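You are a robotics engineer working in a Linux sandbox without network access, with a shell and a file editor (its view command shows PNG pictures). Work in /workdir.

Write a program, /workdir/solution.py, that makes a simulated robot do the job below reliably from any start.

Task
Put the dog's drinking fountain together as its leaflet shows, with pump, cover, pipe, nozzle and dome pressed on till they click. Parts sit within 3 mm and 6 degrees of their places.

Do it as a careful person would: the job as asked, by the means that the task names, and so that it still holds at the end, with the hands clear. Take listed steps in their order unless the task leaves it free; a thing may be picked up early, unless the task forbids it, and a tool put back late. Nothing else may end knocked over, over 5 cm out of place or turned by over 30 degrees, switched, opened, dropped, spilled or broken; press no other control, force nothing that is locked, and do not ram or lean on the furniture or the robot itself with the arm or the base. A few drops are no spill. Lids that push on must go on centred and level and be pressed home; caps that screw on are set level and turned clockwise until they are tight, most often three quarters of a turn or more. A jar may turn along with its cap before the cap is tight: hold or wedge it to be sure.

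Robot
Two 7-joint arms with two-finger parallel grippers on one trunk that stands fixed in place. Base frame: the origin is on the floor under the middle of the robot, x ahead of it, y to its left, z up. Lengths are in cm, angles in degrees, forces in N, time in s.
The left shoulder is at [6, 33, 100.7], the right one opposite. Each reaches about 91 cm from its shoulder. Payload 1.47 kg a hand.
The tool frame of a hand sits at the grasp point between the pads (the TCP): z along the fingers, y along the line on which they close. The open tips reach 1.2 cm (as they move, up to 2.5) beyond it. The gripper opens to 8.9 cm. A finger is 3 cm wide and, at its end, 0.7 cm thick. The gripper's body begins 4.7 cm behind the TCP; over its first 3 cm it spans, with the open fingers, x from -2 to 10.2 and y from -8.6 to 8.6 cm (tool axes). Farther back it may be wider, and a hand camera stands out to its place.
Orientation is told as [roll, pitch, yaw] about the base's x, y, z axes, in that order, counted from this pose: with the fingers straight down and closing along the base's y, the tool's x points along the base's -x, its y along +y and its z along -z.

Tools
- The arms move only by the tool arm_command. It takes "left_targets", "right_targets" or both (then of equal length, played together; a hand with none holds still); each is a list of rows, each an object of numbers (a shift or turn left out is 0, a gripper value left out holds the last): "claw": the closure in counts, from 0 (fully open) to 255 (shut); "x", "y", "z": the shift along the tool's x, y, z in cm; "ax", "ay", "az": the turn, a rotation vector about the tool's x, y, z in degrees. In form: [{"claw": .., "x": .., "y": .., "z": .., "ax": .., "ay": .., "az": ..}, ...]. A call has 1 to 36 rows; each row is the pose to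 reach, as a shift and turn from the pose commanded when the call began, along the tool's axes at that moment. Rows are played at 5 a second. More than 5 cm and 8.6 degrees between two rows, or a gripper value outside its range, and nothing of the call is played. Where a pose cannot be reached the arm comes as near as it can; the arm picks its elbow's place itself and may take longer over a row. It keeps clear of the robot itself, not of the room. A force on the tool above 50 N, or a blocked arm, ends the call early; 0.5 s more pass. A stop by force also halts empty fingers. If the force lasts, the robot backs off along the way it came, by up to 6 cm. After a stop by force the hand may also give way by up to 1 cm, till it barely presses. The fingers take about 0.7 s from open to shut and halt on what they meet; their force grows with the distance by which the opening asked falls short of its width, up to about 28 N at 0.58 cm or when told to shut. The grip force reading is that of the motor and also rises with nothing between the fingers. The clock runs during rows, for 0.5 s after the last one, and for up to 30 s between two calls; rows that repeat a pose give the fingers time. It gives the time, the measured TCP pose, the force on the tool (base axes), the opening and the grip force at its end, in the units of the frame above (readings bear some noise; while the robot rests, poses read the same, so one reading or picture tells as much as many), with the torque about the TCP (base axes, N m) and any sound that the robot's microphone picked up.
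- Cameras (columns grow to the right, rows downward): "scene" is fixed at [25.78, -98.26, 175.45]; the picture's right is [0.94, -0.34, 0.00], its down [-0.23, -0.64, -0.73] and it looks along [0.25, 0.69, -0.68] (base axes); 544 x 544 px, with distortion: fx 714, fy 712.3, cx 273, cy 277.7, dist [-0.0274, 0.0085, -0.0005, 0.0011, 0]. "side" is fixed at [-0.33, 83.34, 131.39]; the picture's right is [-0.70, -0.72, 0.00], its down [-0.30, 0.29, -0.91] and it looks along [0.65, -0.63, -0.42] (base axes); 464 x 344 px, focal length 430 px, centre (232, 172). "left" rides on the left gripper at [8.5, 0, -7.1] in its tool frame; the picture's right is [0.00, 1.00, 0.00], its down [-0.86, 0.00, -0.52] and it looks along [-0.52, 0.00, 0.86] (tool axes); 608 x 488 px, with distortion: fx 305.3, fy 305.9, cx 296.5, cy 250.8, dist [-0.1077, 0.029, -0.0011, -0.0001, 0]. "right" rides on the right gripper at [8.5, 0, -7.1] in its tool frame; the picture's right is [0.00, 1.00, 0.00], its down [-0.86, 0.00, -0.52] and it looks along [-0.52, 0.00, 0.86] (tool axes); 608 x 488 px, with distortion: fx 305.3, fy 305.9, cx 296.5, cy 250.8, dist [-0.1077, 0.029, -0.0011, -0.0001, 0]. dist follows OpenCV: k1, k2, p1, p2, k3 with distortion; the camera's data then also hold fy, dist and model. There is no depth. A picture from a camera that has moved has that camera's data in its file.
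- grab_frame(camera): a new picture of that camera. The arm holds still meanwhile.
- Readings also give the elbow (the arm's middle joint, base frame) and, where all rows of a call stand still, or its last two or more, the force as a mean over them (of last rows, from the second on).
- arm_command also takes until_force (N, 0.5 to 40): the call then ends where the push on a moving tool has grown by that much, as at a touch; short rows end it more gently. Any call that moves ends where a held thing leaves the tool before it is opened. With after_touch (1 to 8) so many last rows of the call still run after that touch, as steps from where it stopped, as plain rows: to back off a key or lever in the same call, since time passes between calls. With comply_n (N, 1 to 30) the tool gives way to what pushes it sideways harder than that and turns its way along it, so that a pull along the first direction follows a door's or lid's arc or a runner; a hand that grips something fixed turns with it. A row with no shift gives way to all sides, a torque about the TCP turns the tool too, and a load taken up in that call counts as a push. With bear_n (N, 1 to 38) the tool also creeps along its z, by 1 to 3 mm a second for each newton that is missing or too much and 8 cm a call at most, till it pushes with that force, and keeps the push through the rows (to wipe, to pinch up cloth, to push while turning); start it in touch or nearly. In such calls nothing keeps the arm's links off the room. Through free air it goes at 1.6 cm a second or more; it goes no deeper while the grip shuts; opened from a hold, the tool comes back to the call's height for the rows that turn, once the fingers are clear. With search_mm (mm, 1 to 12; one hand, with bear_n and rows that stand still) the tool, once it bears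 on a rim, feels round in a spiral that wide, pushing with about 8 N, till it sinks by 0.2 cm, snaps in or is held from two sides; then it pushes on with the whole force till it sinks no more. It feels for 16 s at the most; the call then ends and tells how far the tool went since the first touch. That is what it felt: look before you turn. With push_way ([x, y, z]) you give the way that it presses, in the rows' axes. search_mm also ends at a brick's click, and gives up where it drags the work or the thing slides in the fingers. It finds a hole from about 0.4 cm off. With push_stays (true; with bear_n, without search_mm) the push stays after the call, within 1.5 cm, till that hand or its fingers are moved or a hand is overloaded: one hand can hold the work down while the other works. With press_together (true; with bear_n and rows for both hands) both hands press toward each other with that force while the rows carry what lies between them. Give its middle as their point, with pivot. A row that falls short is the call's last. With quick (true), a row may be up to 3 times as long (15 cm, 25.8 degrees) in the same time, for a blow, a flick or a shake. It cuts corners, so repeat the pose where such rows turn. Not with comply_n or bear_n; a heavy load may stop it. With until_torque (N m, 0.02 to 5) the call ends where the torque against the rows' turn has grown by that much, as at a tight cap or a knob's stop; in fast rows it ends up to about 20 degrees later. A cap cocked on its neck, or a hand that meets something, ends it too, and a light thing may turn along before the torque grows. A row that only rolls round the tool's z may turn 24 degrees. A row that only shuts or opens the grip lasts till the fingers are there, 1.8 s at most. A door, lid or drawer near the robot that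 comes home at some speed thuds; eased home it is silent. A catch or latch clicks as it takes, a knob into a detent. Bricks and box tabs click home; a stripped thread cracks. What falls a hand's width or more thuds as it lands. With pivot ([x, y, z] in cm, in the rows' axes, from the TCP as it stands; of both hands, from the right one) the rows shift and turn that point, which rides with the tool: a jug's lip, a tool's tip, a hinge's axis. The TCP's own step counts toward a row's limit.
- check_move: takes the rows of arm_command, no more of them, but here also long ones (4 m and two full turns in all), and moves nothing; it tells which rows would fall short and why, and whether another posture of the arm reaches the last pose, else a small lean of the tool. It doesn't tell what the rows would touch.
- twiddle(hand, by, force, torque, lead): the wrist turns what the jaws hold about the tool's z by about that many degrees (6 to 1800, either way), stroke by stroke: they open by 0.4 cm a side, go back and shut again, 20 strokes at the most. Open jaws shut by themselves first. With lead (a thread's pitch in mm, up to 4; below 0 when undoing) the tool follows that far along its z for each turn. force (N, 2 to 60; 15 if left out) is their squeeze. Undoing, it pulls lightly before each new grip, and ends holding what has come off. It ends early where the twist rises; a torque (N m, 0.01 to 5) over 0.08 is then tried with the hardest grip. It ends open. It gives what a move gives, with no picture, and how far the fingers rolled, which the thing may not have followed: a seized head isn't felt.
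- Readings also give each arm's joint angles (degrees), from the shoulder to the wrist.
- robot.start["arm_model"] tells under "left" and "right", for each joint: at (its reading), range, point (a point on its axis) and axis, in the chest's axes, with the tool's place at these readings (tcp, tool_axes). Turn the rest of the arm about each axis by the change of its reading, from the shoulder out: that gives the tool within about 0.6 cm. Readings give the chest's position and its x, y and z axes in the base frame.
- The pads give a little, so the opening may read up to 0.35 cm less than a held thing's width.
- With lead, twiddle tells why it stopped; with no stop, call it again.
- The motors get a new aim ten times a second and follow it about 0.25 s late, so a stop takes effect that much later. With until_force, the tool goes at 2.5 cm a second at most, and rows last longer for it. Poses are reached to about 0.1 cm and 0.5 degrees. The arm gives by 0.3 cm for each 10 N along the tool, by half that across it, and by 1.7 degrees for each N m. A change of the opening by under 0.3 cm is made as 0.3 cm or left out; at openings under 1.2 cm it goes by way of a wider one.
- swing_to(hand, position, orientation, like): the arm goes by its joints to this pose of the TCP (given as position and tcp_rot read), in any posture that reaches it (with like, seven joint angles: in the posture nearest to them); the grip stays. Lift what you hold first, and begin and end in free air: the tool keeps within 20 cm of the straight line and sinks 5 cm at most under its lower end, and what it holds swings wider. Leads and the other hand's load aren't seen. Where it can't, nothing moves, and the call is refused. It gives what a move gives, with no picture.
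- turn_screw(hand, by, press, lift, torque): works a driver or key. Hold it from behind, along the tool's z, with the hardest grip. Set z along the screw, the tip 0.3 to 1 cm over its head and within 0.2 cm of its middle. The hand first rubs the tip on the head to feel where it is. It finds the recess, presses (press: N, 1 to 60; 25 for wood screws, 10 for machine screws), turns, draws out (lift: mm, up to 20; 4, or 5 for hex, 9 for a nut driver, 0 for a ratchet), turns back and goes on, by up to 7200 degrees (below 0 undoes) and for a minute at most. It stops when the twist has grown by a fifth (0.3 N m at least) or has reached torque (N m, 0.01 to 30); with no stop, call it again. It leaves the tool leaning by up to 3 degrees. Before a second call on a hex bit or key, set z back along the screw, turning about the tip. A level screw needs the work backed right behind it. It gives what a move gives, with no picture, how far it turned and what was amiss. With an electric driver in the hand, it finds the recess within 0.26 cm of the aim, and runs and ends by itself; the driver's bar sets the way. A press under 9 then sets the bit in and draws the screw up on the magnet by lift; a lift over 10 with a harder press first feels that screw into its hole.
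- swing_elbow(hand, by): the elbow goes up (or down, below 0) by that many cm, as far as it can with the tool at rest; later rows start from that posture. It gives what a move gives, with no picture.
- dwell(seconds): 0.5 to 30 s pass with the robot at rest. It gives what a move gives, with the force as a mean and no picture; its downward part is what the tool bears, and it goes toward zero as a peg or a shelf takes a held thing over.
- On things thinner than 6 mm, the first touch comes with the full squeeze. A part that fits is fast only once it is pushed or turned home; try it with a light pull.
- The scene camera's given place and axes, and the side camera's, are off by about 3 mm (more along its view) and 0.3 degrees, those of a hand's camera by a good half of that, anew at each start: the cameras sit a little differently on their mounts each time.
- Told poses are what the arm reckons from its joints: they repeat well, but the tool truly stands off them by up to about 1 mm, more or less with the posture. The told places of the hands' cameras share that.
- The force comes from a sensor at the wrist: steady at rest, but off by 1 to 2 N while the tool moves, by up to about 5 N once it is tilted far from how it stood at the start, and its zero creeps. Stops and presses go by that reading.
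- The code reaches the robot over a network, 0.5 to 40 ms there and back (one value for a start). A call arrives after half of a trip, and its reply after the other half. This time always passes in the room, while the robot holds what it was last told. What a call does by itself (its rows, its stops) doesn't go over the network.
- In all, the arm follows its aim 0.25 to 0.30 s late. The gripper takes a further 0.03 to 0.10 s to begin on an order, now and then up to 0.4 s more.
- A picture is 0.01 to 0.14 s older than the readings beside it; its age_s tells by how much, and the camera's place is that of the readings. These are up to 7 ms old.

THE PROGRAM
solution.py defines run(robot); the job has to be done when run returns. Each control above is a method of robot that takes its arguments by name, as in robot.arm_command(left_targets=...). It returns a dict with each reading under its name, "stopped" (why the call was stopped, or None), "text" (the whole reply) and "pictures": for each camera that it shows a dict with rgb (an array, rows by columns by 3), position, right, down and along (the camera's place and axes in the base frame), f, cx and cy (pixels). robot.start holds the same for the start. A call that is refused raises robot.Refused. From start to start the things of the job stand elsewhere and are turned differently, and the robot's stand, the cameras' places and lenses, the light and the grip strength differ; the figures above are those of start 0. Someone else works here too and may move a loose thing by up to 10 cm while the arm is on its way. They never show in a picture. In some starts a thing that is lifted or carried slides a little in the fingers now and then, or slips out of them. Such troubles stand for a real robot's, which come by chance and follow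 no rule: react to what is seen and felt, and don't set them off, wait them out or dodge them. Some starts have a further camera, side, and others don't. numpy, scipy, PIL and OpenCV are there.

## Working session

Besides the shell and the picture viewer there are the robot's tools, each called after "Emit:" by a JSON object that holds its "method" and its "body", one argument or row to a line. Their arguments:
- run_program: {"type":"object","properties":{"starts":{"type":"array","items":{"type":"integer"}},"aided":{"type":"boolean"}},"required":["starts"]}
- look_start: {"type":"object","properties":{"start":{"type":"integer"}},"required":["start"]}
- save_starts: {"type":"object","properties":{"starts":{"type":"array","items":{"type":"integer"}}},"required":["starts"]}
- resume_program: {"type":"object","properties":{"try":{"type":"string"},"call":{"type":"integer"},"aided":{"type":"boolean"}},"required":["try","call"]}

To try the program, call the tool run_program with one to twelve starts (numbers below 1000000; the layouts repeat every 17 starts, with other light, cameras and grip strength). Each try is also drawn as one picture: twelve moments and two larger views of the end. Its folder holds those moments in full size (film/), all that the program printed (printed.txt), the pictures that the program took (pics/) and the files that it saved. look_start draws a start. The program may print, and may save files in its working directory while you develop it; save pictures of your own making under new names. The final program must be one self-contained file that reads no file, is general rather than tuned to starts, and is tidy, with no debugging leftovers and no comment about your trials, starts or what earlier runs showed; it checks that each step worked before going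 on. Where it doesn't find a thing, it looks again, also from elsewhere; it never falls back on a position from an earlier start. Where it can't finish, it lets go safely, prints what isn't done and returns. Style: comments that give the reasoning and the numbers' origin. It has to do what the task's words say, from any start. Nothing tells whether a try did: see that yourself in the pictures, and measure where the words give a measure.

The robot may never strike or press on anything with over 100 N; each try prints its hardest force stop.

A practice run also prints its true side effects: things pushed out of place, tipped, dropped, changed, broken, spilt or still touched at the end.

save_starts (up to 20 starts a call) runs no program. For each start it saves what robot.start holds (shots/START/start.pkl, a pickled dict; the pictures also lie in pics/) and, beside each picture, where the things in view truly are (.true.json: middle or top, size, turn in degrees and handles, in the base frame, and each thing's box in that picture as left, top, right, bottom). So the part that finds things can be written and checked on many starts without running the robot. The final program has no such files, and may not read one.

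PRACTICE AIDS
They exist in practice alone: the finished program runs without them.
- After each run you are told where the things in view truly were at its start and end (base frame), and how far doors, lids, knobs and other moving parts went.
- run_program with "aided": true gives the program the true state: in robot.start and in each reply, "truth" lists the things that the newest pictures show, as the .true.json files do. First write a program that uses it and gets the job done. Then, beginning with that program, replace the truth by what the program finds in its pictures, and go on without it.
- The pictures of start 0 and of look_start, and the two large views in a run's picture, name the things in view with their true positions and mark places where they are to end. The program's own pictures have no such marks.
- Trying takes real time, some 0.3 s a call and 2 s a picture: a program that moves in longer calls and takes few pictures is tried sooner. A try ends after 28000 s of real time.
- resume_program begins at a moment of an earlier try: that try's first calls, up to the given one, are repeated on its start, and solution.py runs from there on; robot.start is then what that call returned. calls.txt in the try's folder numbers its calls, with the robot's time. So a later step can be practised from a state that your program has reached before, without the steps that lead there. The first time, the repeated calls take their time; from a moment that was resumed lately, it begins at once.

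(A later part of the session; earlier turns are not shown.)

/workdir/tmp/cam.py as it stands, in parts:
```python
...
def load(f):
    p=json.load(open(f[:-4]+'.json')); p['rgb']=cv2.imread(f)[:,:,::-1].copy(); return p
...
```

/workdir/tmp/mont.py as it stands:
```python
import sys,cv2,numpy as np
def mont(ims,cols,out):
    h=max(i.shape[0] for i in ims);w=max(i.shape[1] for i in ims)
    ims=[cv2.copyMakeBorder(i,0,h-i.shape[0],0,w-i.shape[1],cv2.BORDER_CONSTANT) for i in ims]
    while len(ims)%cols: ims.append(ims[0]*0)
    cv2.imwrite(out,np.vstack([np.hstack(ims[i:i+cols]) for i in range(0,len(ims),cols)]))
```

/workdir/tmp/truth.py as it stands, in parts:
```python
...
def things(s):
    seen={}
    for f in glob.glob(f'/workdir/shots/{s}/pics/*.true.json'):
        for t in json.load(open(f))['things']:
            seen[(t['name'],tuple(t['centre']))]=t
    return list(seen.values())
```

```bash
cd /workdir; cat src/d_scene.py; cat tmp/dev.py; cat tmp/t8.py; cat tmp/t2.py
```

```text
# ---------------------------------------------------------------------------------------------
# What is known of the table and the things on it.
# ---------------------------------------------------------------------------------------------

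def room_in(mask):
    """For each map cell of a mask, the distance to the mask's border."""
    return cv2.distanceTransform(mask.astype(np.uint8), cv2.DIST_L2, cv2.DIST_MASK_PRECISE) * Scene.CELL


def wide_part(mask, radius):
    """What a disc of that radius can sweep within a mask."""
    return room_in(room_in(mask) < radius) < radius


def resting_poses(kind, posture):
    """The poses of a kind on a level top at height 0, with its middle over the origin.

    The turns are so close that no point of it is more than 0.35 cm from where it is in one of them.
    """
    body = kind.body
    if posture == "lying":
        # It lies on its widest rim and on whatever rim touches next.
        lowest = [carry(turn(Y * a) @ shift(*-body.middle), body.corners)[:, 2].min() for a in range(70, 111)]
        tipped, period = turn(Y * (70 + int(np.argmax(lowest)))), 180 if kind.reversible else 360
    else:
        tipped, period = turn(Y * (180 if posture == "inverted" else 0)), kind.repeat
    pose = tipped @ shift(*-body.middle)
    pose = shift(0, 0, -carry(pose, body.corners)[:, 2].min()) @ pose
    count = max(1, int(np.ceil(np.radians(period) * body.reach / 0.7)))
    return [turn(Z * period * k / count) @ pose for k in range(count)]


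def posture_of(thing):
    lean = angle_between(thing.axis, Z)
    return "upright" if lean < 25 else "inverted" if lean > 155 else "lying"


def facing_skin(picture, body, pose):
    """Some points on the side of a body that is turned to the camera."""
    eye, skin, normals = carry(inverse(pose), picture.eye), body.skin[:300], body.normals[:300]
    return carry(pose, skin[(unit(eye - skin) * normals).sum(1) > 0.35])


def rate(thing, picture, others=()):
    """How well a picture bears a thing out (0 to about 0.8), and what share of it the picture could show."""
    sight = Sight(picture, thing.kind.body, thing.pose, others)
    skin = facing_skin(picture, thing.kind.body, thing.pose)
    pixels = picture.project(skin[picture.shows(skin, others)])
    seen = picture.sample(picture.open_view, pixels).sum()
    painted = picture.sample(picture.colours[thing.kind.colour], pixels).sum() / seen if seen > 3 else 1.0
    # Bores and shade hide up to 40 % of a part's paint.
    return float(sight.match(thing.pose, np.zeros((1, 3)), 0.6)[0] * min(1, painted / 0.6) / thing.kind.clarity), sight.share


class Scene:
    CELL = 0.25
    GRID = np.moveaxis(np.mgrid[25:120:CELL, -90:90:CELL], 0, -1)   # all that the arms reach
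    FOUND = 0.3     # a true match scores about twice this, a chance match about half

    def __init__(self, level):
        self.level = level                               # the table's height
        self.things = []
        self.bare = np.zeros(self.GRID.shape[:2], bool)  # where its top has been seen, or a part on it
        self.top = self.bare.copy()                      # its extent

    def cells(self, points):
        index = np.round((points[..., :2] - self.GRID[0, 0]) / self.CELL).astype(int)
        return tuple(np.moveaxis(np.clip(index, 0, np.array(self.bare.shape) - 1), -1, 0))

    def of_kind(self, kind):
        return [thing for thing in self.things if thing.kind is kind]

    def bodies(self, without=()):
        return [(thing.kind.body, thing.pose) for thing in self.things if thing not in without]

    def cover(self, points):
        """The map cells within the outline of some points."""
        corners = cv2.convexHull(np.stack(self.cells(points)[::-1], 1).astype(np.int32))
        return cv2.fillConvexPoly(np.zeros(self.bare.shape, np.uint8), corners, 1) > 0

    def add(self, thing):
        self.things.append(thing)
        self.bare |= self.cover(carry(thing.pose, thing.kind.body.corners))

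    def account(self, pictures, without=()):
        """Marks what the known things explain, so that nothing else is seen into it."""
        for picture in pictures:
            picture.spare = np.ones_like(picture.spare)
            for thing in self.things:
                if thing in without:
                    continue
                if thing not in picture.claims:
                    picture.claims[thing] = self.claim(thing, picture)
                picture.spare[picture.claims[thing]] = 0

    @staticmethod
    def claim(thing, picture):
        mask = picture.silhouette(thing.kind.body, thing.pose)
        if thing.kind in (BASIN, STAND) and mask.any():
            # Other things may rest on these, so only their edges are theirs.
            mask[:] = 0
            points = Sight(picture, thing.kind.body, thing.pose).points
            for pixel in picture.project(carry(thing.pose, points[length(points[:, :2]) > 1])):
                cv2.circle(mask, pixel.round().astype(int), 2, 1, -1)
        return cv2.dilate(mask, np.ones((3, 3))) > 0

    def map_table(self, pictures):
        """Floor and paper can have the table's colour, but an edge parts them from it."""
        points = np.dstack([self.GRID, np.full(self.bare.shape, self.level)])
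        for picture in pictures:
            plain = picture.colours["table"] * (length(picture.edge_field(1.0)) < 0.45)
            self.bare |= wide_part(picture.sample(plain, picture.project(points)) > 0.9, 1.5)
        pieces, _ = ndimage.label(wide_part(self.bare, 1.5))
        self.top = self.cover(self.GRID[pieces == 1 + np.argmax(np.bincount(pieces.ravel())[1:])])

    def foreign(self, radius=2.0):
        """Where something wide stands that is no known part (the leaflet, a plant), or nothing was seen."""
        past_front_edge = np.maximum.accumulate(self.top, 0)
        return wide_part(past_front_edge & ~self.bare, radius)

    def guesses(self, kind, posture, picture, area):
        """Tries the kind in every turn at every place where the picture shows its colour."""
        body, poses = kind.body, resting_poses(kind, posture)
        pixel = (picture.eye[2] - self.level) / picture.focal[0]
        painted = picture.colours[kind.colour] * picture.spare
        solid = np.maximum(painted, 0.8 * (picture.open_view - picture.colours["table"]) * picture.spare)

        stride = 2 if body.radius > 5 else 1
        places = self.GRID[::stride, ::stride][area[::stride, ::stride]]
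        places = np.c_[places, np.full(len(places), self.level)]
        nearby = cv2.blur(painted, (int(2 * body.radius / pixel) + 1,) * 2)
        places = places[picture.sample(nearby, picture.project(places + carry(poses[0], body.middle))) > 0.15]

        # First by outline, which is cheap: filled inside and clear around. Within a tile a thing looks the same.
        tiles = np.unique(np.floor(places[:, :2] / (6 * stride)), axis=0, return_inverse=True)[1].ravel()
        trials = []
        for tile in np.unique(tiles):
            centre = places[tiles == tile].mean(0)
            shifts = places[tiles == tile] - centre
            moves = picture.project(centre + carry(poses[0], body.middle) + shifts)
            moves = (moves - moves.mean(0))[:, None]
            for pose in poses:
                pose = shift(*centre) @ pose
                inside = picture.project(facing_skin(picture, body, pose))
                rim = cv2.convexHull(picture.project(carry(pose, body.corners[::3])).astype(np.float32))[:, 0]
                rim = rim + unit(rim - rim.mean(0)) * 0.7 / pixel
                filled = picture.sample(solid, inside[:30] + moves).mean(1)
                fit = np.where(filled > 0.65, filled - 0.3 * picture.sample(solid, rim[::2] + moves).mean(1), 0)
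                if fit.max() > 0:
                    trials.append((fit.max(), pose, shifts[fit > fit.max() - 0.15]))

        # Then by edges. An outline says less of a small thing, so more of its trials go on.
        for _, pose, shifts in sorted(trials, key=lambda trial: -trial[0])[:int(4 + 500 / body.reach ** 2)]:
            sight = Sight(picture, body, pose)
            scores = sight.match(pose, shifts, max(0.6, round(0.3 * stride / pixel) / 2)) * min(1, 1.5 * sight.share)
            yield Thing(kind, shift(*shifts[scores.argmax()]) @ pose, scores.max())

    def settle(self, thing, pictures, spans=(4, 2.5, 2)):
        """Fits a roughly placed thing to the pictures and gives its score; None if they can't show it."""
        others = self.bodies(without=[thing] + self.of_kind(STAND))
        lying = posture_of(thing) == "lying"
        lean = 8 if lying else 0
        freedom = np.array([1, 1, 0.4, lean, lean, 20 if lying or thing.kind.repeat else 0])
        thing.pose = refine([(thing.kind.body, thing.pose)], pictures, freedom, others, spans) @ thing.pose
        scores, shares = np.transpose([rate(thing, picture, others) for picture in pictures])
        if shares.max() < 0.5:
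            return None
        thing.score = np.average(scores, weights=shares ** 2)
        return thing.score

    def clashes(self, thing):
        """Whether a thing would take up the room of a known one."""
        for other in self.things:
            if other.kind is BASIN and thing.kind is not BASIN:
                if apart(thing.middle, other.middle) < 2 and thing.middle[2] < self.level + 3:
                    return True
            elif STAND not in (thing.kind, other.kind) and length(thing.middle - other.middle) < 2:
                return True
        return False

    def search(self, kind, pictures):
        """Looks for one more thing of a kind, first in the posture in which it usually rests."""
        postures = ["lying", "upright"] if kind is NOZZLE else ["upright"] + ["lying"] * kind.rolls
        postures += ["inverted"] * (not kind.reversible and kind not in (BASIN, STAND))
        area = (room_in(self.top) > 0.5) & (room_in(~self.foreign(kind.body.radius + 2)) > 1)
        self.account(pictures)
        found = []
        for posture in postures:
            guesses = [(guess, picture) for picture in pictures for guess in self.guesses(kind, posture, picture, area)]
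            guesses.sort(key=lambda pair: -pair[0].score)
            if kind is PIPE and posture == "upright":
                guesses[:0] = [(Thing(PIPE, stand.pose @ shift(0, 0, STAND_TOP)), pictures[-1])
                               for stand in self.of_kind(STAND)]
            odds = 1.0 if posture == postures[0] else 0.8
            for guess, picture in [pair for pair in guesses if not self.clashes(pair[0])][:8]:
                alone = self.settle(guess, [picture]) or 0
                joint = Thing(kind, guess.pose)
                # It may have been moved between two pictures, so one picture alone counts too, but less.
                joint.score, guess.score = odds * (self.settle(joint, pictures) or 0), odds * 0.7 * alone
                found += [joint, guess]
            if any(thing.score > 1.3 * self.FOUND for thing in found):
                break
        best = max(found, key=lambda thing: thing.score, default=None)
        if best is None or best.score < self.FOUND:
            return None
        self.add(best)
        return best
import os; os.environ["OPENBLAS_NUM_THREADS"]="1"
import sys,glob,pickle,json,cv2,numpy as np
sys.path.insert(0,'/workdir/tmp')
from mont import mont
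from truth import things
import cam
exec(''.join(open(f).read() for f in sorted(glob.glob('/workdir/src/[a-y]_*.py'))))
NAME={'fountain basin':BASIN,'peg stand':STAND,'pump':PUMP,'impeller':IMPELLER,'pump cover':COVER,'foam sleeve':FOAM,'riser pipe':PIPE,'slotted tower':TOWER,'filter holder':HOLDER,'charcoal filter':FILTER,'steel drinking plate':PLATE,'nozzle':NOZZLE,'splash dome':DOME}
def true_pose(t):
    k=NAME[t['name']]; c=np.array(t['centre'],float)
    if t['tilt']>3: R=turn(Z*t['yaw'])@turn(Y*t['tilt'])
    else: R=turn(Z*t['yaw'])
    m=k.body.middle.copy()
    if k is STAND: m[2]=1.9
    P=shift(*c)@R@shift(*-m)
    if t['tilt']<=3: P[2,3]=t['foot_top_z'][0]
    return P
def tool_of(p):
    A=np.array([p['right'],p['down'],p['along']]); L=np.array([[0,1,0],[-.855,0,-.519],[-.519,0,.855]])
    R=Rotation.from_matrix(A.T@L).as_matrix(); T=np.eye(4); T[:3,:3]=R; T[:3,3]=np.array(p['position'])-R@[8.5,0,-7.1]; return T
def fpic(f,w=8.88,mount=np.zeros(3)):
    p=cam.load(f); return Picture(p,tool_of(p),w,mount)
def spic(d,mount=np.zeros(3)):
    T=np.eye(4); T[:3,:3]=d['R']; T[:3,3]=d['P']; return Picture(d['pic'],T,d['w'],mount)
def draw(pic,items,k=1,crop=None,others=(),gamma=1):
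    im=cv2.resize((255*(pic.rgb[:,:,::-1]/255)**gamma).astype(np.uint8),None,fx=k,fy=k,interpolation=cv2.INTER_CUBIC)
    for body,pose in items:
        s=Sight(pic,body,pose,others)
        for (u,v),w in zip(pic.project(carry(pose,s.points)),s.weights):
            cv2.circle(im,(int((u+.5)*k*16-8),int((v+.5)*k*16-8)),12,(0,0,255) if w==1 else (255,0,255),-1,cv2.LINE_AA,4)
    if crop is not None:
        c,r=crop; u,v=((pic.project(c)+.5)*k).astype(int); im=cv2.copyMakeBorder(im,r,r,r,r,cv2.BORDER_CONSTANT); u=min(max(u,0),im.shape[1]-2*r); v=min(max(v,0),im.shape[0]-2*r); im=im[v:v+2*r,u:u+2*r].copy()
    return im
np.set_printoptions(precision=2,suppress=True,linewidth=170)
from dev import *
import time
MM=pickle.load(open('tmp/mounts.pkl','rb'))
ims=[]
for s in map(int,sys.argv[1:]):
    D=pickle.load(open(f'runs/010_start{s}/shots.pkl','rb')); P=[]; t0=time.time()
    for h in ('left','right'):
        ps=[spic(d,MM[s,h][:3]) for d in D if d['hand']==h and d['tag']=='survey']
        g=np.mgrid[46:84:.7,-55:55:.7,74:75].reshape(3,-1).T
        tab=np.median(np.concatenate([p.sample(p.linear,p.project(g[p.shows(g)])) for p in ps[:2]]),0)
        for p in ps: p.sort_colours(tab)
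        P+=ps
    sc=Scene(74.); sc.map_table(P); T=[t for d in D if d['tag']=='survey' for t in d['truth']]; o=''
    for k in (BASIN,HOLDER,PLATE,STAND,FILTER,FILTER,TOWER,PIPE,FOAM,DOME,COVER,NOZZLE,PUMP,IMPELLER):
        t1=time.time()
        th=sc.search(k,P)
        if th is None: o+=f' {k.name[:6]} NONE;'; continue
        e=min((length(carry(true_pose(t),k.body.middle)-th.middle),angle_between(true_pose(t)[:3,2],th.axis)) for t in T if NAME.get(t['name']) is k)
        o+=f' {k.name.split()[-1][:4]} {th.score:.2f}'+(f' e{e[0]:.1f}' if e[0]>.6 else '')+(f' a{e[1]:.0f}' if e[1]>5 else '')+(f' t{time.time()-t1:.0f}' if time.time()-t1>5 else '')+';'
    for k in (IMPELLER,PIPE,DOME,PUMP,NOZZLE,TOWER):
        sc.FOUND=.1; th=sc.search(k,P)
        if th: sc.things.remove(th); o+=f' FALSE {k.name} {th.score:.2f} {posture_of(th)} {th.middle[:2].round()}' if th.score>.25 else ''
    print(s,round(time.time()-t0),o)
    im=np.dstack([sc.bare*120,sc.top*80,sc.foreign()*255]).astype(np.uint8)[::-1,::-1]; ims.append(np.ascontiguousarray(im[::2,::2]))
mont(ims,5,'tmp/o.png')
from dev import *
MM=pickle.load(open('tmp/mounts.pkl','rb'))
A=[]
for (s,h),x in MM.items():
    D=pickle.load(open(f'runs/010_start{s}/shots.pkl','rb'))
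    ds=[d for d in D if d['hand']==h]; ms=[]
    for d in ds:
        p=spic(d); pads=p.hand[:2]; links=p.hand[2:]; p.hand=[]
        g=np.mgrid[-.6:.61:.08,-.6:.61:.08,-.6:.61:.08].reshape(3,-1).T
        sc=sum(Sight(p,*q,links).match(q[1],g,1.5) for q in pads); M0=shift(*g[sc.argmax()])
        M=refine([(b,M0@q) for b,q in pads],[p],np.array([.3,.3,.3,0,0,0]),links,spans=(3,2))@M0
        ms.append(-p.tool[:3,:3].T@place_of(M))
    ms=np.array(ms); m=np.median(ms,0); t=x[:3]+np.cross(np.radians(x[3:]),[-8.5,0,7.1])
    A.append(m-t); print(s,h,m,ms.std(0),'minus truth',m-t,sc.max().round(2))
A=np.array(A); print(A.mean(0),A.std(0))
```

```bash
cd /workdir; cat tmp/lib0.py; cat solution.py | tail -60; ls tmp runs
```

```text
import numpy as np, time
from scipy.spatial.transform import Rotation as Rot
R0=np.diag([-1.,1,-1])
def rot(r=0,p=0,y=0): return Rot.from_euler('xyz',[r,p,y],degrees=True).as_matrix()@R0
CAM=np.array([8.5,0,-7.1]); ALONG=np.array([-.519,0,.855])
SH={'left':np.array([6,33,100.7]),'right':np.array([6,-33,100.7])}
def Rz(a): return Rot.from_euler('z',a,degrees=True).as_matrix()
def Ry(a): return Rot.from_euler('y',a,degrees=True).as_matrix()
def pose(az,tilt,roll=0):
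    "fingers lean toward azimuth az by tilt; roll 0: camera on the far (upper) side"
    return Rz(az)@Ry(-tilt)@Rz(180+roll)@R0
def azim(h,p): return np.degrees(np.arctan2(p[1]-SH[h][1],p[0]-SH[h][0]))
class Bot:
    def __init__(s,robot):
        s.r=robot; s.last=robot.start; s.truth={}
        s.note(robot.start)
    def note(s,o):
        if 'left_position' in o: s.last=o
        for t in o.get('truth') or []:
            if t['name']=='charcoal filter':
                k=min((k for k in ('f1','f2')),key=lambda k: np.linalg.norm(np.array(s.truth[k]['centre'])-t['centre']) if k in s.truth else 4)
                s.truth[k]=t
            else: s.truth[t['name']]=t
        return o
    def P(s,h): return np.array(s.last[h+'_position'],float)
    def R(s,h): return rot(*s.last[h+'_tcp_rot'])
    def rows(s,h,poses):
        out=[];P,Rr=s.P(h),s.R(h)
        for p,R in poses:
            d=Rr.T@(p-P); a=Rot.from_matrix(Rr.T@R).as_rotvec(degrees=True)
            out.append(dict(zip(('x','y','z','ax','ay','az'),map(float,[*d,*a]))))
        return out
    def say(s,h,w=''):
        o=s.last
        print(h,w,'at',o[h+'_position'],o[h+'_tcp_rot'],'F',o[h+'_ft_force'],'T',o[h+'_ft_torque'],'w',o[h+'_gripper_width'],o[h+'_grip_force'],'q',o[h+'_joint angles'],'t',o['t'],o['stopped'],[ (k,v) for k,v in o.items() if k not in('stopped','text','t','truth','pictures') and not k.startswith(('left','right','chest'))])
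    def move(s,h,p,R=None,step=3.,claw=None,**kw):
        p=np.array(p,float); P,Rr=s.P(h),s.R(h); R=Rr if R is None else R
        rv=Rot.from_matrix(R@Rr.T).as_rotvec()
        n=int(max(1,np.ceil(np.linalg.norm(p-P)/step),np.ceil(np.degrees(np.linalg.norm(rv))/8)))
        poses=[(P+(p-P)*k/n,Rot.from_rotvec(rv*k/n).as_matrix()@Rr) for k in range(1,n+1)]
        while poses:
            c,poses=poses[:36],poses[36:]
            rows=s.rows(h,c)
            if claw is not None:
                for r in rows: r['claw']=claw
            o=s.note(s.r.arm_command(**{h+'_targets':rows},**kw))
            if o['stopped']: break
        s.say(h,'-> %s'%p.round(2))
        return o
    def grip(s,h,c):
        o=s.note(s.r.arm_command(**{h+'_targets':[{'claw':c}]})); s.say(h,'grip %s'%c); return o
    def flip(s,h):
        "camera to the far side"
        p=s.P(h); a=azim(h,p)
        s.move(h,p,pose(0,0,-90 if h=='left' else 90))
        s.move(h,p,pose(a,0))
    def pic(s,c): return s.note(s.r.grab_frame(camera=c))
    def look(s,h,target,dist,R):
        p=np.array(target)-R@ALONG*dist-R@CAM
        s.move(h,p,R); return s.pic(h)
def claw(w): return float(np.clip((8.93-w)/.0352,0,255))
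def tip(w): return float(np.interp(w,[0,.8,1.9,3.7,5.4,7.2,8.9],[2.4,2.47,2.5,2.43,2.18,1.79,1.2]))
def low(w,t):
    t=np.radians(t); return (tip(w)-.5)*np.cos(t)+1.05*abs(np.sin(t))+.5
def short(b,h,w=''):
    o=b.last; print('  ',w,'z',o[h+'_position'],'F',o[h+'_ft_force'],'w',o[h+'_gripper_width'],(o['stopped'] or '')[:150],[ (k,v) for k,v in o.items() if k not in('stopped','text','t','truth','pictures') and not k.startswith(('left','right','chest'))])
def nudge(b,h,d,**kw):
    d=b.R(h).T@np.array(d,float)
    return b.note(b.r.arm_command(**{h+'_targets':[dict(x=d[0],y=d[1],z=d[2])]},**kw))
def press(b,h,fmax,off=0,n=14,dz=.45):
    P=b.P(h); a=np.radians(azim(h,P)); rad=np.array([np.cos(a),np.sin(a),0]); tot=np.zeros(3)
    f0=np.array(b.last[h+'_ft_force'])
    for k in range(n):
        f=np.array(b.last[h+'_ft_force'])-f0
        d=np.array([f[0]*.02,f[1]*.02,-dz])-rad*.45*dz
        o=nudge(b,h,d); tot+=d; short(b,h,'foot=%.2f rot %s T %s'%(b.P(h)[2]-off,o[h+'_tcp_rot'],o[h+'_ft_torque']))
        if o['stopped'] or o.get('heard') or o[h+'_ft_force'][2]>fmax: break
    print('tot',tot)
    o=nudge(b,h,-tot*.9); short(b,h,'back')
def pickup(b,h,n,w,z,tilt,a=None,cl=255):
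    t=b.truth[n]; c=np.array(t['centre']); c[2]=t['foot_top_z'][0]+z+low(w,tilt); a=azim(h,c) if a is None else a
    R=pose(a,tilt)
    b.move(h,[c[0],c[1],92],R,claw=claw(w+1.5))
    b.move(h,c+[0,0,4]); b.pic(h)
    b.move(h,c,step=1)
    b.grip(h,cl); b.pic(h); print(b.truth[n])
    off=b.P(h)-[*t['centre'][:2],t['foot_top_z'][0]]
    b.move(h,[c[0],c[1],92]); b.pic(h); print(b.truth[n])
    return Rz(-a)@off
        return o
    def grip(s,h,c):
        o=s.note(s.r.arm_command(**{h+'_targets':[{'claw':c}]})); s.say(h,'grip %s'%c); return o
    def flip(s,h):
        "camera to the far side"
        p=s.P(h); a=azim(h,p)
        s.move(h,p,pose(0,0,-90 if h=='left' else 90))
        s.move(h,p,pose(a,0))
    def pic(s,c): return s.note(s.r.grab_frame(camera=c))
    def look(s,h,target,dist,R):
        p=np.array(target)-R@ALONG*dist-R@CAM
        s.move(h,p,R); return s.pic(h)
def claw(w): return float(np.clip((8.93-w)/.0352,0,255))
def tip(w): return float(np.interp(w,[0,.8,1.9,3.7,5.4,7.2,8.9],[2.4,2.47,2.5,2.43,2.18,1.79,1.2]))
def low(w,t):
    t=np.radians(t); return (tip(w)-.5)*np.cos(t)+1.05*abs(np.sin(t))+.5
def short(b,h,w=''):
    o=b.last; print('  ',w,'z',o[h+'_position'],'F',o[h+'_ft_force'],'w',o[h+'_gripper_width'],(o['stopped'] or '')[:150],[ (k,v) for k,v in o.items() if k not in('stopped','text','t','truth','pictures') and not k.startswith(('left','right','chest'))])
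def nudge(b,h,d,**kw):
    d=b.R(h).T@np.array(d,float)
    return b.note(b.r.arm_command(**{h+'_targets':[dict(x=d[0],y=d[1],z=d[2])]},**kw))
def press(b,h,fmax,off=0,n=14,dz=.45):
    P=b.P(h); a=np.radians(azim(h,P)); rad=np.array([np.cos(a),np.sin(a),0]); tot=np.zeros(3)
    f0=np.array(b.last[h+'_ft_force'])
    for k in range(n):
        f=np.array(b.last[h+'_ft_force'])-f0
        d=np.array([f[0]*.02,f[1]*.02,-dz])-rad*.45*dz
        o=nudge(b,h,d); tot+=d; short(b,h,'foot=%.2f rot %s T %s'%(b.P(h)[2]-off,o[h+'_tcp_rot'],o[h+'_ft_torque']))
        if o['stopped'] or o.get('heard') or o[h+'_ft_force'][2]>fmax: break
    print('tot',tot)
    o=nudge(b,h,-tot*.9); short(b,h,'back')
def pickup(b,h,n,w,z,tilt,a=None,cl=255):
    t=b.truth[n]; c=np.array(t['centre']); c[2]=t['foot_top_z'][0]+z+low(w,tilt); a=azim(h,c) if a is None else a
    R=pose(a,tilt)
    b.move(h,[c[0],c[1],92],R,claw=claw(w+1.5))
    b.move(h,c+[0,0,4]); b.pic(h)
    b.move(h,c,step=1)
    b.grip(h,cl); b.pic(h); print(b.truth[n])
    off=b.P(h)-[*t['centre'][:2],t['foot_top_z'][0]]
    b.move(h,[c[0],c[1],92]); b.pic(h); print(b.truth[n])
    return Rz(-a)@off
import pickle
def run(robot):
    b=Bot(robot); b.say=lambda *a:None; out=[]
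    def shot(h,tag):
        o=b.pic(h); out.append(dict(tag=tag,hand=h,pic=o['pictures'][h],truth=o['truth'],P=b.P(h),R=b.R(h),w=b.last[h+'_gripper_width']))
    for h in ('left','right'):
        b.move(h,[45,36 if h=='left' else -36,105])
        b.flip(h)
    for h,sg in (('left',1),('right',-1)):
        for y in (12,38):
            R=pose(0,31); b.move(h,np.array([60,y*sg,116])-R@CAM,R); shot(h,'survey')
        T=b.truth
        names=('nozzle','impeller','fountain basin') if h=='left' else ('pump','f1')
        for n in names:
            if n not in T: continue
            c=np.array(T[n]['centre']); a=azim(h,c); r=np.linalg.norm((c-SH[h])[:2])
            R=pose(a,max(10,(r-68)*2.6)); b.move(h,c-R[:,2]*12,R); shot(h,n)
        b.move(h,[45,36*sg,105],pose(0,0))
    pickle.dump(out,open('shots.pkl','wb'))
runs:
002_start0
003_start0
004_start0
005_start0
006_start0
007_start8
008_start8
009_start8
010_start1
010_start10
010_start11
010_start12
010_start13
010_start2
010_start3
010_start4
010_start5
010_start6
010_start7
010_start9

tmp:
a.png
a.txt
b.png
cam.py
dev.py
kin.py
lib0.py
m1.png
m1.py
m2.png
m2.py
m3.py
measure.py
mont.py
mounts.pkl
o.png
q0.py
q1.py
show.sh
t1.py
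t10.py
t2.py
t3.py
t4.py
t5.py
t6.py
t6b.py
t7.py
t8.py
t9.py
truth.py
```

View /workdir/start0/pics/000_scene.png

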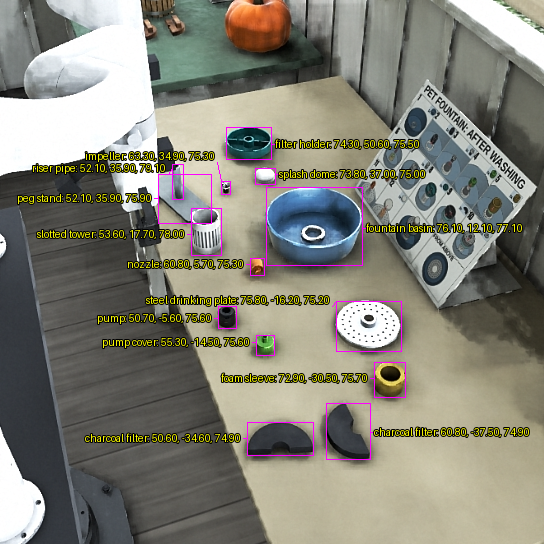

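```bash
cd /workdir; cat tmp/truth.py tmp/kin.py tmp/mont.py; python - <<'E'
import sys; sys.path.insert(0,'tmp')
from truth import things
import pickle
for s in range(17):
    T=things(s)
    T=T if isinstance(T,list) else list(T.values())
    print(s,'; '.join(f"{t['name'].split()[-1][:4]} {t['centre'][0]:.0f},{t['centre'][1]:.0f}"+(f" y{t['yaw']:.0f}" if t['name'] in('nozzle','charcoal filter','filter holder','peg stand') else '')+(f" t{t['tilt']:.0f}" if t['tilt']>3 else '') for t in T))
d=pickle.load(open('shots/0/start.pkl','rb')); print(d.keys()); print(d['arm_model']['left'])
E
```

```text
import json,glob
def things(s):
    seen={}
    for f in glob.glob(f'/workdir/shots/{s}/pics/*.true.json'):
        for t in json.load(open(f))['things']:
            seen[(t['name'],tuple(t['centre']))]=t
    return list(seen.values())
import numpy as np,pickle
from scipy.spatial.transform import Rotation as Rot
def fk(m,q):
    R=np.eye(3);t=np.zeros(3)
    for p,a,d in zip(m['point'],m['axis'],np.array(q)-m['at']):
        p=np.array(p);Q=Rot.from_rotvec(np.radians(d)*np.array(a)).as_matrix()
        t=t+R@(p-Q@p);R=R@Q
    return R@m['tcp']+t+[0,0,100.7],R@np.array(m['tool_axes']).T
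import sys,cv2,numpy as np
def mont(ims,cols,out):
    h=max(i.shape[0] for i in ims);w=max(i.shape[1] for i in ims)
    ims=[cv2.copyMakeBorder(i,0,h-i.shape[0],0,w-i.shape[1],cv2.BORDER_CONSTANT) for i in ims]
    while len(ims)%cols: ims.append(ims[0]*0)
    cv2.imwrite(out,np.vstack([np.hstack(ims[i:i+cols]) for i in range(0,len(ims),cols)]))
0 basi 76,12; impe 63,35; slee 73,-30; towe 54,18; hold 74,51 y152; filt 61,-38 y88; filt 51,-35 y-17; plat 76,-16; pump 51,-6; cove 55,-14; pipe 52,36; nozz 61,6 y-100 t90; dome 74,37; stan 52,36 y-72
1 basi 71,4; impe 78,25; slee 52,-35; towe 54,6; hold 67,24 y169; filt 57,-16 y-35; filt 73,-42 y-17; plat 87,-23; pump 70,-33; cove 60,-30; pipe 54,24; nozz 62,35 y173 t90; dome 81,43; stan 54,24 y-91
2 basi 71,6; impe 54,6; slee 51,-21; towe 84,29; hold 68,47 y157; filt 61,-14 y97; filt 59,-38 y-101; plat 76,-14; pump 80,-30; cove 48,-4; pipe 49,30; nozz 62,27 y169 t90; dome 62,34; stan 49,30 y-83
3 basi 66,2; impe 57,38; slee 54,-37; towe 63,24; hold 84,40 y146; filt 60,-22 y-70; filt 64,-44 y89; plat 75,-25; pump 52,-14; cove 44,-1; pipe 49,20; nozz 54,44 y18 t90; dome 91,21; stan 49,20 y-93
4 basi 67,7; impe 58,21; slee 64,-8; towe 71,25; hold 75,45 y57; filt 53,-24 y16; filt 50,-35 y3; plat 77,-20; pump 49,-11; cove 50,20; pipe 50,34; nozz 80,32 y-83 t90; dome 83,24; stan 50,34 y-82
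5 basi 68,9; impe 53,26; slee 52,-31; towe 68,27; hold 71,42 y-166; filt 45,10 y60; filt 62,-23 y52; plat 81,-20; pump 72,-35; cove 58,-11; pipe 54,32; nozz 63,28 y89 t125; dome 84,32
6 basi 67,1; impe 56,40; slee 61,-25; towe 61,25; hold 78,40 y-116; filt 47,-4 y135; filt 53,-38 y7; plat 76,-24; pump 52,-24; cove 64,-40; pipe 49,25; nozz 82,14 y33 t90; dome 74,27; stan 49,25 y-89
7 basi 67,10; impe 47,27; slee 45,-16; towe 64,28; hold 73,49 y65; filt 46,1 y127; filt 64,-37 y-60; plat 66,-16; pump 48,20; cove 52,-28; pipe 53,35; nozz 49,42 y-177 t67; dome 80,29; stan 53,35 y-87
8 basi 66,-2; impe 69,25; slee 62,-46; towe 52,47; hold 67,44 y-134; filt 50,-10 y-88; filt 48,-28 y-101; plat 75,-33; pump 56,-28; cove 79,-18; pipe 52,25; nozz 48,2 y-121 t90; dome 73,18; stan 52,25 y-97
9 basi 69,-2; impe 56,42; slee 54,-36; towe 67,36; hold 76,18 y-63; filt 70,-25 y-81; filt 69,-48 y21; plat 87,-38; pump 55,-21; cove 58,-27; pipe 55,25; nozz 75,34 y154 t90; dome 50,8; stan 55,25 y-90
10 basi 65,2; impe 49,44; slee 65,-29; towe 70,18; hold 76,32 y89; filt 48,-24 y63; filt 59,-42 y-155; plat 79,-18; pump 59,-17; cove 50,-39; pipe 53,29; nozz 52,36 y-98 t90; dome 83,14; stan 53,29 y-88
11 basi 76,13; impe 55,49; slee 62,-26; towe 76,32; hold 71,52 y-57; filt 64,-9 y88; filt 74,-33 y-32; plat 78,-8; pump 66,-18; cove 57,-15; pipe 55,36; nozz 51,21 y-95 t90; dome 49,9; stan 55,36 y-102
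12 basi 71,-4; impe 50,30; slee 59,-32; towe 73,36; hold 74,19 y-30; filt 51,-22 y149; filt 78,-47 y160; plat 85,-34; pump 51,13; cove 66,-20; pipe 60,20; nozz 66,40 y-91 t90; dome 52,40
13 basi 68,-1; impe 47,16; slee 62,-32; towe 51,3; hold 66,36 y45; filt 59,-20 y174; filt 57,-47 y-164; plat 79,-33; pump 52,-6; cove 47,-31; pipe 50,25; nozz 48,-13 y95 t90; dome 86,-6; stan 50,25 y-87
14 basi 64,5; impe 74,28; slee 50,-35; towe 66,23; hold 59,49 y18; filt 81,11 y-111; filt 62,-35 y-164; plat 74,-19; pump 48,-8; cove 51,-26; pipe 52,29; nozz 74,32 y77 t90; dome 83,36; stan 52,29 y-75
15 basi 65,8; impe 83,20; slee 48,-34; towe 63,24; hold 68,35 y176; filt 54,-21 y-171; filt 64,-33 y-9; plat 73,-13; pump 50,14; cove 59,-12; pipe 51,33; nozz 58,32 y-2 t90; dome 76,24; stan 51,33 y-83
16 basi 65,17; impe 72,35; slee 53,-19; towe 50,21; hold 68,58 y148; filt 54,-3 y-12; filt 57,-30 y-163; plat 70,-11; pump 81,7; cove 48,-11; pipe 52,45; nozz 51,30 y36 t90; dome 82,29; stan 52,45 y-98
dict_keys(['stopped', 'text', 't', 'left_position', 'left_tcp_rot', 'left_ft_force', 'left_ft_torque', 'left_gripper_width', 'left_grip_force', 'left_joint angles', 'left_elbow', 'right_position', 'right_tcp_rot', 'right_ft_force', 'right_ft_torque', 'right_gripper_width', 'right_grip_force', 'right_joint angles', 'right_elbow', 'chest position', 'chest axes', 'pictures', 'arm_model'])
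{'at': [71.71, -31.43, -47.82, 124.21, -23.19, 79.01, -146.91], 'range': [[-175.0, 175.0], [-116.0, 118.0], [-175.0, 175.0], [-3.0, 181.0], [-175.0, 175.0], [-95.0, 178.0], [-175.0, 175.0]], 'point': [[6.0, 33.0, 0.0], [6.0, 33.0, 0.0], [1.2, 47.51, 25.0], [5.84, 45.87, 26.84], [36.82, 29.34, 27.32], [36.82, 29.34, 27.32], [43.19, 25.19, 17.62]], 'axis': [[0.0, 0.0, -1.0], [0.9495, 0.3139, 0.0], [0.1637, -0.4952, -0.8532], [0.4391, 0.8111, -0.3865], [-0.8226, 0.5359, 0.1901], [0.5459, 0.8379, 0.0001], [-0.0005, 0.0001, 1.0]], 'slides': [False, False, False, False, False, False, False], 'tcp': [43.19, 25.18, 2.64], 'tool_axes': [[-1.0, -0.0001, -0.0005], [-0.0001, 1.0, -0.0001], [0.0005, -0.0001, -1.0]]}
```

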